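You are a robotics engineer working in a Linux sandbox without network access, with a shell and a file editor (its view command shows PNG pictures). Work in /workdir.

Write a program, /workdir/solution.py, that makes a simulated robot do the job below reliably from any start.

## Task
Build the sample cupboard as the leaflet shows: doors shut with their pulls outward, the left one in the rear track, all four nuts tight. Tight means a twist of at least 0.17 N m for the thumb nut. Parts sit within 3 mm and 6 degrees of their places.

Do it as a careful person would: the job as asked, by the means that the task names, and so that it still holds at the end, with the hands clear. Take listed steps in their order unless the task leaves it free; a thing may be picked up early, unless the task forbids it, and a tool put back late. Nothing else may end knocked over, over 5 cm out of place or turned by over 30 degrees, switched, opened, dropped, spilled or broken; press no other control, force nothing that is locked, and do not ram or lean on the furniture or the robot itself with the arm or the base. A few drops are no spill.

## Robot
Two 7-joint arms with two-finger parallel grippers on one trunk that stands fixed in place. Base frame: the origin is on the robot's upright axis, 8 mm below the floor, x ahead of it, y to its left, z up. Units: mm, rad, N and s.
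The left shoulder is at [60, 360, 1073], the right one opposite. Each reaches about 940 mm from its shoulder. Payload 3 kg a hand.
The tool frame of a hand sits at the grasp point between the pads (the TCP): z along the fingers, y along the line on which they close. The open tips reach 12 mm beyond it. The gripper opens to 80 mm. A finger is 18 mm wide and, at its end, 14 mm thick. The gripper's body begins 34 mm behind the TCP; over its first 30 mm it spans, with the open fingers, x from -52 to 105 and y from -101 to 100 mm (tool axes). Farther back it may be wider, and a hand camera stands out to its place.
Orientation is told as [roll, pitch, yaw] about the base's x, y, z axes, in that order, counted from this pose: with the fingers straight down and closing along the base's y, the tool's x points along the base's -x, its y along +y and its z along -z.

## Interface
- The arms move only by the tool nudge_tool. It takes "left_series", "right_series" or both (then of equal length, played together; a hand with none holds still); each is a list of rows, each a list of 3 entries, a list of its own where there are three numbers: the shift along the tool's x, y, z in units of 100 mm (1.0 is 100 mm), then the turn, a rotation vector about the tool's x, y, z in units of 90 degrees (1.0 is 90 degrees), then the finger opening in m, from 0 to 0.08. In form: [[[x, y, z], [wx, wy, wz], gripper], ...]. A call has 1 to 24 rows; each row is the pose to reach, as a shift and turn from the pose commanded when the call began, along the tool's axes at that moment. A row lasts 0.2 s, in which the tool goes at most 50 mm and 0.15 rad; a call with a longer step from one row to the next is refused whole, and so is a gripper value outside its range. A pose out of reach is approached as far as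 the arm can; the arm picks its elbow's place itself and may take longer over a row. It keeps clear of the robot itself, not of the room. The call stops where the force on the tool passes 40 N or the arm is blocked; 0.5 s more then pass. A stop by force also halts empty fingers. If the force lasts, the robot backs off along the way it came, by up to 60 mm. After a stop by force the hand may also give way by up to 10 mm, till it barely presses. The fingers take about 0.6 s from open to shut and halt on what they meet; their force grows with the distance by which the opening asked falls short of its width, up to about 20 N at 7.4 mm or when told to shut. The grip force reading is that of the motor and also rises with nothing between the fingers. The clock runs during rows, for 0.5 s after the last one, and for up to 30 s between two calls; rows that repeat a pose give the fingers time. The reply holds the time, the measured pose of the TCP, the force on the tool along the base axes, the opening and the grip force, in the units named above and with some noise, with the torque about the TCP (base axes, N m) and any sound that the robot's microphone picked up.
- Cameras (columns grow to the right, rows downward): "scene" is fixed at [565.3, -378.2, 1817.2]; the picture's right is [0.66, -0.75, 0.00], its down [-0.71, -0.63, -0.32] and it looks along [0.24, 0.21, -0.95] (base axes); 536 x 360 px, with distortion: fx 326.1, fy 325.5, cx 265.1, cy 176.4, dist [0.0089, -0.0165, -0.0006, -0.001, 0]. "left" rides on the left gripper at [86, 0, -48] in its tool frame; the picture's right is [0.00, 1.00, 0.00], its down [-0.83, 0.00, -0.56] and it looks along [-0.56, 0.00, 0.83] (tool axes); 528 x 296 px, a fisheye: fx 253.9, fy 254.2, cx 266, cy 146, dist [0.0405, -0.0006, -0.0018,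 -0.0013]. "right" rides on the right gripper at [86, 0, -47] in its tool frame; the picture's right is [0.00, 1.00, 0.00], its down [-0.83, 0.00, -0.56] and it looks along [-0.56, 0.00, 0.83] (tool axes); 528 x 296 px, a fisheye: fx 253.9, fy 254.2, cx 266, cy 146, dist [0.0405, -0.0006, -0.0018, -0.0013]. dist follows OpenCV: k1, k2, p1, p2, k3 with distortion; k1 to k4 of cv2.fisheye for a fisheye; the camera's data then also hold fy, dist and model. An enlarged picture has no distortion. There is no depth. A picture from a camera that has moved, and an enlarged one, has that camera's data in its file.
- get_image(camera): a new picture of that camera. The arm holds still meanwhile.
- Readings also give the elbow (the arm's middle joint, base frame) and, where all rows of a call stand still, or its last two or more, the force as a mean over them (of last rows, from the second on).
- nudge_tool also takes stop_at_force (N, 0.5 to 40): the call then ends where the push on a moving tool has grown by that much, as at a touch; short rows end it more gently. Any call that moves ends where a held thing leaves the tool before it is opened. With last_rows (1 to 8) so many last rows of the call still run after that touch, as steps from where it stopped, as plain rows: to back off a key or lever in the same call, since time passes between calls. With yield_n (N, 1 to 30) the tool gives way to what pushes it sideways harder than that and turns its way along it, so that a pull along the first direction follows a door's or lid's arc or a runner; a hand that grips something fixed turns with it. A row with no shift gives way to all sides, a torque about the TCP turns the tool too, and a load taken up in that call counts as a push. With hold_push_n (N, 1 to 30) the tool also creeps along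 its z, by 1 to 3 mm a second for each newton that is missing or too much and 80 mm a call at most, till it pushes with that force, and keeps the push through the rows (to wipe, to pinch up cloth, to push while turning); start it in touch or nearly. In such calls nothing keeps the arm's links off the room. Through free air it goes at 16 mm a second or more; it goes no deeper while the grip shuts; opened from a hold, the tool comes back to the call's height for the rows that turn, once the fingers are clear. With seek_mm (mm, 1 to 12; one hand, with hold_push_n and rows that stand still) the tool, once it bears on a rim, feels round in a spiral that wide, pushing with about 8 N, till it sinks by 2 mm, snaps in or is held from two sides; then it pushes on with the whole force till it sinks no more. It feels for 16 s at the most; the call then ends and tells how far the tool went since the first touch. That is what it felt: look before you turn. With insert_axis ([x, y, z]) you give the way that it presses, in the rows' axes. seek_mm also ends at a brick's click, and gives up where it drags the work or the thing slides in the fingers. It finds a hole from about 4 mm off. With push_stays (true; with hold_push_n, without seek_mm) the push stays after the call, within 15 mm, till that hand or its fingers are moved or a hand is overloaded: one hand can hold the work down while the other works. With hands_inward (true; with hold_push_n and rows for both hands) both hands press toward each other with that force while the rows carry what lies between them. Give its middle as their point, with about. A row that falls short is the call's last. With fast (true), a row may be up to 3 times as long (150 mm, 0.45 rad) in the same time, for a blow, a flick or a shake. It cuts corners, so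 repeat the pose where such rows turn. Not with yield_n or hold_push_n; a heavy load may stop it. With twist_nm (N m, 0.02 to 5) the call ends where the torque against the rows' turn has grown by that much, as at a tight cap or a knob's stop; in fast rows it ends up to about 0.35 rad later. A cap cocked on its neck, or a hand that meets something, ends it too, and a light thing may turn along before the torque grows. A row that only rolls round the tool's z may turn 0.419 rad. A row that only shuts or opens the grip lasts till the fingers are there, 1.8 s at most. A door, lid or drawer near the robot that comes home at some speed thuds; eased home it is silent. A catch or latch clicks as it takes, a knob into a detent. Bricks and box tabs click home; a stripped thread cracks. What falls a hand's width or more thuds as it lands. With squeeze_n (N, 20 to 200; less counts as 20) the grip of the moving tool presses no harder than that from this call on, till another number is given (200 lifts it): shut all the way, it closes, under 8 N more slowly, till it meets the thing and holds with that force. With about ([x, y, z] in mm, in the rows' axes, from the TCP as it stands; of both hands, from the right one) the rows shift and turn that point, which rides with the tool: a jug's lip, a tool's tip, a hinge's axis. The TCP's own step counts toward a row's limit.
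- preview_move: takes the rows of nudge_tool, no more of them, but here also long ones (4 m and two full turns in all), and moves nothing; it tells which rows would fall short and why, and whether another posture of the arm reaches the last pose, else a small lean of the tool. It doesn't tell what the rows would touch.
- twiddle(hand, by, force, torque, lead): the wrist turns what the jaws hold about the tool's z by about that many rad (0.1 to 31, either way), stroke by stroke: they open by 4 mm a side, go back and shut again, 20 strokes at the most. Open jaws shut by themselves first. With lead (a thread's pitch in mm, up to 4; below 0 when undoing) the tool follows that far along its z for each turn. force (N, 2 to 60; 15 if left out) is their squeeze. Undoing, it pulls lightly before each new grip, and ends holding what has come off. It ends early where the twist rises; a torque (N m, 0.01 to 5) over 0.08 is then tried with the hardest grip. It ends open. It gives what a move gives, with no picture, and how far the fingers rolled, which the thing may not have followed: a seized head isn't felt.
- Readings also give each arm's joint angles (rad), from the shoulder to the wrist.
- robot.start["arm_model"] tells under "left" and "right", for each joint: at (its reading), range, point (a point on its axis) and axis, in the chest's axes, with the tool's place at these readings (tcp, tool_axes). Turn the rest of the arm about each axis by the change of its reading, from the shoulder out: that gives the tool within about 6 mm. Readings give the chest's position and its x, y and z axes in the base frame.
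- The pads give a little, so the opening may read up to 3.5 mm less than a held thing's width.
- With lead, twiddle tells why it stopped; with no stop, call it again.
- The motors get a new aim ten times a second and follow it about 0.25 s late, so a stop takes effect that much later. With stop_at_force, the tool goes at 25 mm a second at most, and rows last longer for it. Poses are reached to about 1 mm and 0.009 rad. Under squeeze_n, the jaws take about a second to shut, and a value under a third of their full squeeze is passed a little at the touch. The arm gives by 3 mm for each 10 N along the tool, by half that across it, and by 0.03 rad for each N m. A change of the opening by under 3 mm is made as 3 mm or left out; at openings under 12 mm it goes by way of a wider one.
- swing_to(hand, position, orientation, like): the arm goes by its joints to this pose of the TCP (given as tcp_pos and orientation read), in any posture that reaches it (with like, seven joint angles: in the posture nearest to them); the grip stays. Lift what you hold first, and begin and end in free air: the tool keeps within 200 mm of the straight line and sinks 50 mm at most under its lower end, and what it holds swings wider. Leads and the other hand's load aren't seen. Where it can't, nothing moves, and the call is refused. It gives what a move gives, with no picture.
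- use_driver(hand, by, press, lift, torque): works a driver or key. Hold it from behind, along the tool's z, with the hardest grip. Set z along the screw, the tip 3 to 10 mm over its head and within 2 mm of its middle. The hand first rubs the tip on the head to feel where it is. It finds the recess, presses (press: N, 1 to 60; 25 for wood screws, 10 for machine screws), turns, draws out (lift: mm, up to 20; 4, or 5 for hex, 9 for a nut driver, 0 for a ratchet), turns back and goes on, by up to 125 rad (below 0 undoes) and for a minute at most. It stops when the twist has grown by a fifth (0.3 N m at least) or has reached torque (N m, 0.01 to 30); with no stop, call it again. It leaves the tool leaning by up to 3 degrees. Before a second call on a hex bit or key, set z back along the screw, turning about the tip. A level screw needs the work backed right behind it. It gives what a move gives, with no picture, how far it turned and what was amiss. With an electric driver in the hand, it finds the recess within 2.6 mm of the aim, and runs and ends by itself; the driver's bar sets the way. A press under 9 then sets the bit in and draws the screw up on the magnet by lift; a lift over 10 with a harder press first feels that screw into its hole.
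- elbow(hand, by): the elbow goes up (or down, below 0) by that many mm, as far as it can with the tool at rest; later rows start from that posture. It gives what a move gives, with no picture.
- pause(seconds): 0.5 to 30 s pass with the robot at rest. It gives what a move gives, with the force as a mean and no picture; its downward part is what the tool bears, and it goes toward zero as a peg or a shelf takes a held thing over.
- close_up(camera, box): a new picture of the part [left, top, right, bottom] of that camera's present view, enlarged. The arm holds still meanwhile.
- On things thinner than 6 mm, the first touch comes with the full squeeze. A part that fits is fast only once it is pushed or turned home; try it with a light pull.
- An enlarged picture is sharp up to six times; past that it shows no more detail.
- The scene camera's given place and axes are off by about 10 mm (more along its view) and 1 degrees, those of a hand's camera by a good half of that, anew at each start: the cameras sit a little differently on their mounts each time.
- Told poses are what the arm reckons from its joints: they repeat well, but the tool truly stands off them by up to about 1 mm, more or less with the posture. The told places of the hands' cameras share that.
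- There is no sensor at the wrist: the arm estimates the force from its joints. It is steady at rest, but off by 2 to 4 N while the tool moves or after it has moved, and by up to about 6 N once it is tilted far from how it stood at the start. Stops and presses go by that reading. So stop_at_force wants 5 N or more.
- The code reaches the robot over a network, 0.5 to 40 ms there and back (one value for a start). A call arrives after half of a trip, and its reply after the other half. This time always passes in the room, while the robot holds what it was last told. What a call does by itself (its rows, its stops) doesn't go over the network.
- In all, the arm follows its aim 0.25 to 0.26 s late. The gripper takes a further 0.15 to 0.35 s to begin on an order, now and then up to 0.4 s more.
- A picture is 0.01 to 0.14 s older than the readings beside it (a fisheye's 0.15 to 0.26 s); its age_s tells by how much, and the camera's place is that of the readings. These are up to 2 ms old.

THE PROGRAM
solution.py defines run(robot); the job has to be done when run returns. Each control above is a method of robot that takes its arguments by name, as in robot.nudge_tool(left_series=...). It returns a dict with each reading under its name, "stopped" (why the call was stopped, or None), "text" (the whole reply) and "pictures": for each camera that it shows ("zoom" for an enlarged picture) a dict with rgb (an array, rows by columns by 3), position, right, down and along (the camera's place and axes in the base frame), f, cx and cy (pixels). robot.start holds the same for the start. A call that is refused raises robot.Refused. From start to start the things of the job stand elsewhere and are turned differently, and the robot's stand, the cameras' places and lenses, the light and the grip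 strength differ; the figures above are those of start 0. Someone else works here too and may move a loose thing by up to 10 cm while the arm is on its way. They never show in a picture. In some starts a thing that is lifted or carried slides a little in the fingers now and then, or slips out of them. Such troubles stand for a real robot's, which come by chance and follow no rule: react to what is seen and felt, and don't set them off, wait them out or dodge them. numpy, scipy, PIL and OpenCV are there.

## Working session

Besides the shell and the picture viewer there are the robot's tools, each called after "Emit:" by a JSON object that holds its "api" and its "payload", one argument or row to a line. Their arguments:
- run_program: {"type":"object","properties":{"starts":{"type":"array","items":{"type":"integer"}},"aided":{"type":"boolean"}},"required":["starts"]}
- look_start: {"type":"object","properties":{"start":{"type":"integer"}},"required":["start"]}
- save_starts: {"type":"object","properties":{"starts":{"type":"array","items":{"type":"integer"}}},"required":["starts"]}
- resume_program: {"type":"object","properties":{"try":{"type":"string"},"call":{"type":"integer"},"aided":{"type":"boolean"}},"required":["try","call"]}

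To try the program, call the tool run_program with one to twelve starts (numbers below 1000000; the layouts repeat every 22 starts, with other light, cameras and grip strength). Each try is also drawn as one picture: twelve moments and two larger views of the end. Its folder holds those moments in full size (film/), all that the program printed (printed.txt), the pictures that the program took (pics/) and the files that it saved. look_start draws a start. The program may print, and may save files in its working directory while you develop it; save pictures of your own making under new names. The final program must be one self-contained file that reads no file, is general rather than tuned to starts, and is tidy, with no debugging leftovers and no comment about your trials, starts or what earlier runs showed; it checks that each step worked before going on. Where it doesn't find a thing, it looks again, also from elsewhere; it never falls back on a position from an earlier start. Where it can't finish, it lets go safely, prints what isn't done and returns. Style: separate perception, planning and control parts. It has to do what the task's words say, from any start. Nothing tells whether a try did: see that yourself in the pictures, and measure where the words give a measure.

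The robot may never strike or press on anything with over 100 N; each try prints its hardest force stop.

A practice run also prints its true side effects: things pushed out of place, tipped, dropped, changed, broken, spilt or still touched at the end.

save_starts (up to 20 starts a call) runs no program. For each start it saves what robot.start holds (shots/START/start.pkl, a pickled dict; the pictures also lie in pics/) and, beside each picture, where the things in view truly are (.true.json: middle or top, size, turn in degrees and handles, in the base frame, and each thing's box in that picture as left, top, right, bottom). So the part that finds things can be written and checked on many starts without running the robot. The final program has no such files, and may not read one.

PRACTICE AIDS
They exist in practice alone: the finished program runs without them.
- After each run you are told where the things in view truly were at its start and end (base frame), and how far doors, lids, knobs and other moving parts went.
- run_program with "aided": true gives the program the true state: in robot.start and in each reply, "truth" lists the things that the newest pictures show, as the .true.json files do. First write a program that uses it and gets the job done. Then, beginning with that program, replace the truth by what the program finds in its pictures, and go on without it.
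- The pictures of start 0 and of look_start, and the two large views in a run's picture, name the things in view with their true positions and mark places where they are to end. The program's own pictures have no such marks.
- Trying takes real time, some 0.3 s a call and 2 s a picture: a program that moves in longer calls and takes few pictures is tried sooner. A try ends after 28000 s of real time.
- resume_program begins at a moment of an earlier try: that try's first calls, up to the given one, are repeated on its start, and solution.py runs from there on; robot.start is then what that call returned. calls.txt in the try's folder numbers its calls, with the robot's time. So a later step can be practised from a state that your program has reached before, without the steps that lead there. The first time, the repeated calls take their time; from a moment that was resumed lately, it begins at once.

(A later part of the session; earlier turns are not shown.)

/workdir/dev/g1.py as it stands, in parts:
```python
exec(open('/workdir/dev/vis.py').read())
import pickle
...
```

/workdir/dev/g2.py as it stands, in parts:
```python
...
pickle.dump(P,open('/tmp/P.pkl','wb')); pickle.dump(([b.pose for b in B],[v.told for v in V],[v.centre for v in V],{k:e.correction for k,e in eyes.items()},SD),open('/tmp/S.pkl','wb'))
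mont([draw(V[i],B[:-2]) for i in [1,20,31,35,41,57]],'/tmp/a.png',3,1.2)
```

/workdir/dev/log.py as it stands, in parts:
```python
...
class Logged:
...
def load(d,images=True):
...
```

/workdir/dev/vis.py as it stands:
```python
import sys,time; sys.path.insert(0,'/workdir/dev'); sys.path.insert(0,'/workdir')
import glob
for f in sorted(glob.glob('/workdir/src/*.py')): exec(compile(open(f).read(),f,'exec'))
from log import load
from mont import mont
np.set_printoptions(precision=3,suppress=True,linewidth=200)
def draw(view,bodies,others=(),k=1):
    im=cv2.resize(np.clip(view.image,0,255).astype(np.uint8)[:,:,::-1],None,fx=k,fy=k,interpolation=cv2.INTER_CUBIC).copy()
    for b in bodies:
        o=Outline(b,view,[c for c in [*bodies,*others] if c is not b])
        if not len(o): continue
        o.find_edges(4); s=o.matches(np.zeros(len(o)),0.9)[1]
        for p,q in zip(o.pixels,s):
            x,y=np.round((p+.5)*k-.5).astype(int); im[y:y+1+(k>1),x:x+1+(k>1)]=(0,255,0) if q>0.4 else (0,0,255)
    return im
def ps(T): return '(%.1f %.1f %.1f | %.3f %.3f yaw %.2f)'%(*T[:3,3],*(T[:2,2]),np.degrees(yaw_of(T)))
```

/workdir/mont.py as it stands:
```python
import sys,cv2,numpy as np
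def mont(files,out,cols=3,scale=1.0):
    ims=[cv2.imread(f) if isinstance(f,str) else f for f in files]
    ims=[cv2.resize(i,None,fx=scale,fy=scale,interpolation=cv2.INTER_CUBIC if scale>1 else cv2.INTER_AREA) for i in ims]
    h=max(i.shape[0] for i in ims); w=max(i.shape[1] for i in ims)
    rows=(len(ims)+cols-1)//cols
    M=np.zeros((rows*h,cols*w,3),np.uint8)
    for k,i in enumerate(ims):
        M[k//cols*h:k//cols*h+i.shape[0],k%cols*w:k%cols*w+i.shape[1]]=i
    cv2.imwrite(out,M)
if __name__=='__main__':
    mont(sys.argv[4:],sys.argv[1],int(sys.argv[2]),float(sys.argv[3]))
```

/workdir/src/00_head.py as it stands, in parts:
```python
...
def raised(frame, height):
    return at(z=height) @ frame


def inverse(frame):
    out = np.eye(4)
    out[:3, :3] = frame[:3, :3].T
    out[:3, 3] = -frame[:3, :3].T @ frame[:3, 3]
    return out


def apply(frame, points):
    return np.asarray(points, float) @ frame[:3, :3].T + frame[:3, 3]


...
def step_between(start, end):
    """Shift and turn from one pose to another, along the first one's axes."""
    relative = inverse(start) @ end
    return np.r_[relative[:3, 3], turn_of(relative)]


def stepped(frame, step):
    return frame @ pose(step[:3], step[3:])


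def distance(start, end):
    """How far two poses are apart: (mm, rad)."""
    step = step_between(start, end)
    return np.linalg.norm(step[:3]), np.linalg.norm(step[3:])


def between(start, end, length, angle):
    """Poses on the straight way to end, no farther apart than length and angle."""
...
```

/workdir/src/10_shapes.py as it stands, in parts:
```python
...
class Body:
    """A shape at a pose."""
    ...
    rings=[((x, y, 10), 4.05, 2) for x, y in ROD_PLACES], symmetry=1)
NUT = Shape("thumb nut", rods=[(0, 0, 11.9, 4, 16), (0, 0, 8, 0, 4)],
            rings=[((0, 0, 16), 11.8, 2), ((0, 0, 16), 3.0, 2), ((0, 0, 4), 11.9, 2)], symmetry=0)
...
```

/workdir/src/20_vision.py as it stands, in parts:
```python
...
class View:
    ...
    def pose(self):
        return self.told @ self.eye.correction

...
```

```bash
cd /workdir && cut -c1-260 runs/006_start9/printed.txt | tail -40; cat shots/0/pics/000_scene.true.json | head -c 1500
```

```text
left_elbow: [32.0, 346.9, 1397.9]
right_tcp_pos: [677.7, 190.1, 878.6]
right_orientation: [-0.016, -0.798, 0.7]
right_contact_force: [-4.6, -2.2, 2.3]
right_moment: [0.1, -0.3, -0.04]
right_finger_gap: 0.0
right_grip_force: 0.1
right_joint angles: [0.784, 0.934, -0.079, 1.491, -0.049, -0.079, 0.119]
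right_elbow: [279.0, -151.2, 1195.0]
right joints allow a turn about the tool's z of: [2.967, -4.538]
chest position: [-0.3, 0.1, 1072.9]
chest axes: [[1.0, 0.0, 0.0002], [0.0, 1.0, -0.0002], [-0.0002, 0.0002, 1.0]]
stops so far: 2, the hardest at 64 N
stopped in row 7 (right hand): the force on the tool changed by as much as was asked; the commanded pose now lies on the row's line, as far along as the tool got
right still F [-4.1, -2.0, -0.7] M [0.21, -0.38, -0.21] gap 0.0 grip 0.2 err [-0.7 -0.3  0.2] None
right move 3 rows 0.97s clock 73.5 err [  0.8   6.5 116.1] [-0.001 -0.02   0.005] F [-3.9, -1.3, 0.7] stopped in row 3 (right hand): the force on the tool passed its limit at 56 N (the readings are from after the stop); the commanded pose is now the measured o
clock: 73.5
left_tcp_pos: [493.7, 464.4, 1135.0]
left_orientation: [0.002, -0.019, -1.608]
left_contact_force: [-0.1, 0.5, -3.2]
left_moment: [-0.12, -0.02, 0.04]
left_finger_gap: 7.5
left_grip_force: 39.7
left_joint angles: [-0.3, -0.349, 0.051, 2.274, 0.038, 1.22, -1.874]
left_elbow: [32.0, 346.9, 1397.9]
right_tcp_pos: [678.1, 194.5, 875.1]
right_orientation: [-0.036, -0.813, 0.719]
right_contact_force: [-3.9, -1.3, 0.7]
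right_moment: [0.27, -0.39, -0.31]
right_finger_gap: 0.0
right_grip_force: 0.0
right_joint angles: [0.81, 0.953, -0.108, 1.475, -0.04, -0.096, 0.124]
right_elbow: [277.0, -144.9, 1189.1]
right joints allow a turn about the tool's z of: [2.967, -4.712]
chest position: [0.3, 0.1, 1072.9]
chest axes: [[1.0, 0.0, -0.0004], [0.0, 1.0, -0.0002], [0.0004, 0.0002, 1.0]]
stops so far: 3, the hardest at 64 N
stopped in row 3 (right hand): the force on the tool passed its limit at 56 N (the readings are from after the stop); the commanded pose is now the measured one
right move 4 rows 1.10s clock 74.8 err [ 0.5 -2.2 -0.9] [0.008 0.001 0.002] F [-3.6, -2.5, -1.4] None []
T1 1799046481.9515486
{"time_s": 0.0, "things": [{"name": "cupboard base", "centre": [741.0, -80.0, 832.0], "size": [300.0, 140.0, 169.0], "yaw": 90.0, "tilt": 0, "foot_top_z": [748.0, 917.0], "box": [182, 127, 280, 228]}, {"name": "corner post", "centre": [648.0, -310.0, 825.0], "size": [26.0, 26.0, 130.0], "yaw": -84.0, "tilt": 0, "foot_top_z": [760.0, 890.0], "box": [260, 239, 273, 256]}, {"name": "corner post", "centre": [708.0, -303.0, 825.0], "size": [26.0, 26.0, 130.0], "yaw": -84.0, "tilt": 0, "foot_top_z": [760.0, 890.0], "box": [271, 222, 284, 240]}, {"name": "corner post", "centre": [767.0, -297.0, 825.0], "size": [26.0, 26.0, 130.0], "yaw": -84.0, "tilt": 0, "foot_top_z": [760.0, 890.0], "box": [282, 205, 296, 225]}, {"name": "corner post", "centre": [827.0, -290.0, 825.0], "size": [26.0, 26.0, 130.0], "yaw": -84.0, "tilt": 0, "foot_top_z": [760.0, 890.0], "box": [292, 189, 307, 210]}, {"name": "back panel", "centre": [886.0, 240.0, 821.0], "size": [252.0, 8.0, 129.0], "yaw": -94.0, "tilt": 0, "foot_top_z": [757.0, 886.0], "box": [165, 57, 221, 124]}, {"name": "side panel", "centre": [751.0, 169.0, 821.0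], "size": [92.0, 20.0, 129.0], "yaw": -94.0, "tilt": 0, "foot_top_z": [757.0, 886.0], "box": [166, 109, 194, 145]}, {"name": "sliding door", "centre": [766.0, 310.0, 820.0], "size": [128.0, 8.0, 126.0], "yaw": -94.0, "tilt": 0, "foot_top_z": [757.0, 883.0], "box": [149, 97, 173, 122]}, {"name": "side panel", "centre": [813.0, 165.0, 821.0], "size": [92.0, 20.0, 129.0], "yaw": -94.0, "t
```

```bash
cd /workdir && cat > dev/maps.py <<'E'
exec(open('/workdir/dev/vis.py').read())
import json,pickle
s=pickle.load(open('shots/0/start.pkl','rb'))
print(s.keys())
m=s['arm_model']
for side in ['right']:
    print({k:v for k,v in m[side].items()})
ims=[]
for L in range(22):
    th={}
    for c in ['scene','left','right']:
        for t in json.load(open(f'shots/{L}/pics/000_{c}.true.json'))['things']:
            th[(t['name'],tuple(t.get('centre',t.get('top',[0]))))]=t
    im=np.full((230,400,3),255,np.uint8); k=0.27
    P=lambda p:(int(200-p[1]*k),int(230-(p[0]-300)*k))
    for sy in (360,-360): cv2.circle(im,P((60,sy)),int(795*k),(200,200,255),1)
    for t in th.values():
        if 'centre' not in t: continue
        T=at(*t['centre'],yaw=np.radians(t.get('yaw',0))); sx,sy,_=np.array(t['size'])/2
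        pts=apply(T,[(sx,sy,0),(-sx,sy,0),(-sx,-sy,0),(sx,-sy,0)])
        cv2.polylines(im,[np.array([P(p) for p in pts])],True,(0,0,0),1)
    cv2.putText(im,str(L),(3,15),0,.5,(0,0,255)); im[0]=0; im[:,0]=0
    ims.append(im)
    print(L,sorted(set(n for n,_ in th)-{'cupboard base','corner post','back panel','side panel','sliding door','divider panel','lipped shelf','cupboard top','thumb nut'}),[t['tilt'] for t in th.values() if t['name']=='thumb nut'])
ims+=[ims[0]*0]*2
cv2.imwrite('/tmp/a.png',np.vstack([np.hstack(ims[i:i+4]) for i in range(0,24,4)]))
E
python3 dev/maps.py
```

```text
dict_keys(['stopped', 'text', 'clock', 'left_tcp_pos', 'left_orientation', 'left_contact_force', 'left_moment', 'left_finger_gap', 'left_grip_force', 'left_joint angles', 'left_elbow', 'right_tcp_pos', 'right_orientation', 'right_contact_force', 'right_moment', 'right_finger_gap', 'right_grip_force', 'right_joint angles', 'right_elbow', 'chest position', 'chest axes', 'pictures', 'arm_model'])
{'at': [0.17558, -0.23981, 0.12374, 2.38674, 0.03526, 0.99257, 0.27646], 'range': [[-2.86234, 2.86234], [-1.72788, 1.72788], [-2.86234, 2.86234], [0.10472, 3.03687], [-2.86234, 2.86234], [-0.57596, 3.12414], [-3.64774, 2.07694]], 'point': [[60.0, -360.0, 0.0], [60.0, -360.0, 0.0], [-13.9, -373.1, 307.0], [62.6, -349.2, 326.4], [414.6, -246.3, 185.8], [414.6, -246.3, 185.8], [499.3, -222.2, 78.8]], 'axis': [[0.0, 0.0, 1.0], [-0.1747, 0.9846, 0.0], [-0.2339, -0.0415, 0.9714], [-0.2914, 0.9562, -0.0293], [0.8059, 0.2288, -0.5461], [-0.273, 0.962, 0.0002], [0.0004, 0.0003, -1.0]], 'slides': [False, False, False, False, False, False, False], 'tcp': [499.3, -222.2, -21.2], 'tool_axes': [[-1.0, -0.0001, -0.0004], [-0.0001, 1.0, 0.0003], [0.0004, 0.0003, -1.0]]}
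0 [] [0, 0, 0]
1 [] [0, 0, 0]
2 [] [0, 0, 0]
3 [] [0, 0, 0]
4 [] [0, 0, 0]
5 [] [0, 0, 0]
6 [] [0, 0, 0]
7 [] [0, 0, 0]
8 [] [0, 0, 0]
9 [] [0, 0, 0]
10 [] [0, 0, 0]
11 [] [0, 0, 0]
12 [] [0, 0, 0]
13 [] [0, 0, 0]
14 [] [0, 0, 0]
15 [] [0, 0, 0]
16 [] [0, 0, 0]
17 [] [0, 0, 0]
18 [] [0, 0, 0]
19 [] [0, 0, 0]
20 [] [0, 0, 0]
21 [] [0, 0, 0]
```

View /tmp/a.png

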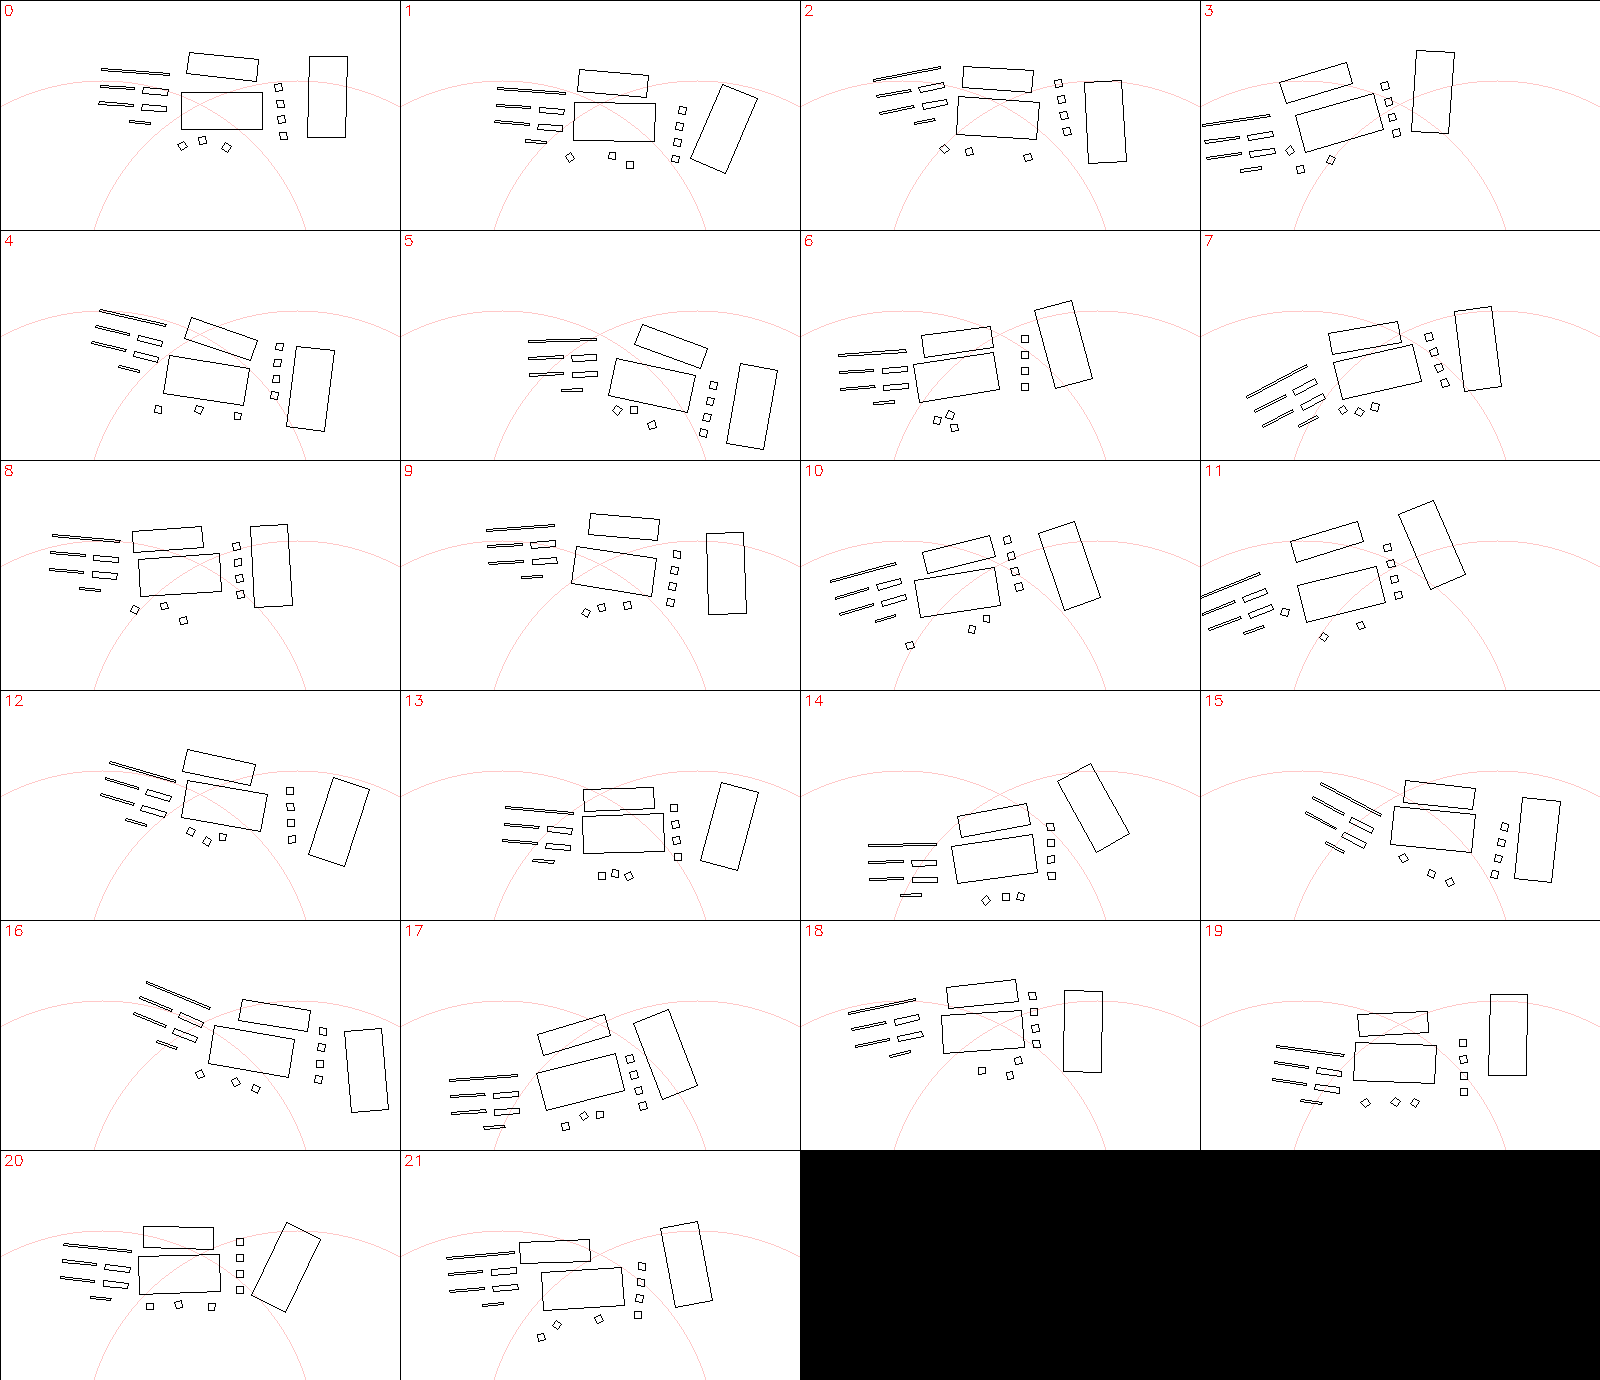

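```bash
cd /workdir && cat > dev/ctl0.py <<'E'
exec(open('/workdir/dev/vis.py').read())
from log import Logged
def camera_pose(picture):
    out=np.eye(4); axes=np.array([picture["right"], picture["down"], picture["along"]]).T
    out[:3,:3]=Rotation.from_matrix(axes).as_matrix(); out[:3,3]=picture['position']; return out
class Arm0:
    def __init__(s,robot,side):
        s.robot,s.side=robot,side; s.read(robot.start); s.aim=s.tool; s.opening=80
        p=robot.start['pictures'][side]; s.mount=inverse(s.tool)@camera_pose(p); s.pic=p
    def read(s,r):
        s.tool=np.eye(4); s.tool[:3,:3]=Rotation.from_euler('xyz',r[s.side+'_orientation']).as_matrix(); s.tool[:3,3]=r[s.side+'_tcp_pos']; s.tool=s.tool@FINGERS_DOWN
        s.force=np.array(r[s.side+'_contact_force']); s.gap=r[s.side+'_finger_gap']; s.r=r
    def follow(s,poses,**kw):
        for k in range(0,len(poses),20):
            ch=poses[k:k+20]; st=[step_between(s.aim,p) for p in ch]
            r=s.robot.nudge_tool(**{s.side+'_series':[[list(q[:3]/100),list(q[3:]/(np.pi/2)),s.opening/1000] for q in st]},**kw)
            s.read(r); s.aim=ch[-1]
            if r['stopped'] or distance(s.aim,s.tool)[0]>6:
                print('STOP',s.side,r['stopped'],r['text'][-200:]); s.aim=s.tool; return False
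        return True
    def move(s,p,length=45,**kw): return s.follow(between(s.aim,p,length,0.14),**kw)
    def zoom(s,points):
        q=apply(inverse(s.tool@s.mount),points); K=np.array([[253.9,0,266],[0,254.2,146],[0,0,1.]])
        px=cv2.fisheye.distortPoints((q[:,:2]/q[:,2:])[None],K,np.array([0.0405,-0.0006,-0.0018,-0.0013]))[0]
        box=np.r_[px.min(0),px.max(0)].clip(0,[528,296,528,296])
        try: return s.robot.close_up(camera=s.side,box=[float(b) for b in box])['pictures']['zoom']
        except s.robot.Refused as e: print('refused',box,e)
E
cat > solution.py <<'E'
exec(open('/workdir/dev/ctl0.py').read())
import json,os
def run(robot):
    t0=time.time()
    start=int(os.getcwd().split('start')[-1]); robot=Logged(robot)
    b=[t for t in robot.start['truth'] if t['name']=='cupboard base'][0]
    base=Body(BASE,at(*b['centre'][:2],b['foot_top_z'][0],np.radians(b['yaw'])))
    arms={s:Arm0(robot,s) for s in SIDES}
    for s,g in (('left',1),('right',-1)):
        a=arms[s]; a.move(raised(a.aim,1150-a.aim[2,3])); a.move(pose((400,240*g,1200),(0,-0.05,0))@FINGERS_DOWN)
    for s in SIDES:
        for box in ([40,40,210,190],[156,0,376,220],[322,40,492,190]): robot.close_up(camera=s,box=box)
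        robot.close_up(camera=s,box=[60,0,472,250])
    for s,g in (('left',1),('right',-1)):
        a=arms[s]; home=a.aim; c=base.pose[:3,3]
        a.opening=40
        az=np.arctan2(c[1]-360*g,c[0]-60)
        for da,d,h,dy,lean,roll in [(0,200,330,0,0,0),(.3,130,270,.5,0,0),(-.5,150,280,-.4,0,0),(-.7,110,330,0,0,.35),(0,230,260,0,-.3,0),(0,40,340,0,.35,0),(.2,130,330,0,0,-.35)]:
            T=at(*c,yaw=az+da*g)@at(-d,0,h,dy*g)@pose(turn=(roll*g,lean,0))@FINGERS_DOWN
            a.move(T); a.zoom(base.corners)
        a.zoom(apply(a.tool,[(12,-36,-8),(12,36,-8),(12,36,18),(-9,-36,12),(12,0,20)]))
        if s=='right':
            rng=np.random.default_rng(start); out=[]
            for k in range(8):
                st=rng.normal(size=6)*np.array([1,1,1,.005,.005,.005])*(1 if k<4 else .3); t=a.tool
                a.follow([stepped(a.aim,st)]*(1+k%2)); a.zoom(apply(base.pose,[(120,40,169),(150,70,140)]))
        a.move(home)
    print('real',round(time.time()-t0),'clock',a.r['clock'],'t0',round(t0)%10000)
E
```

```text
(no output)
```

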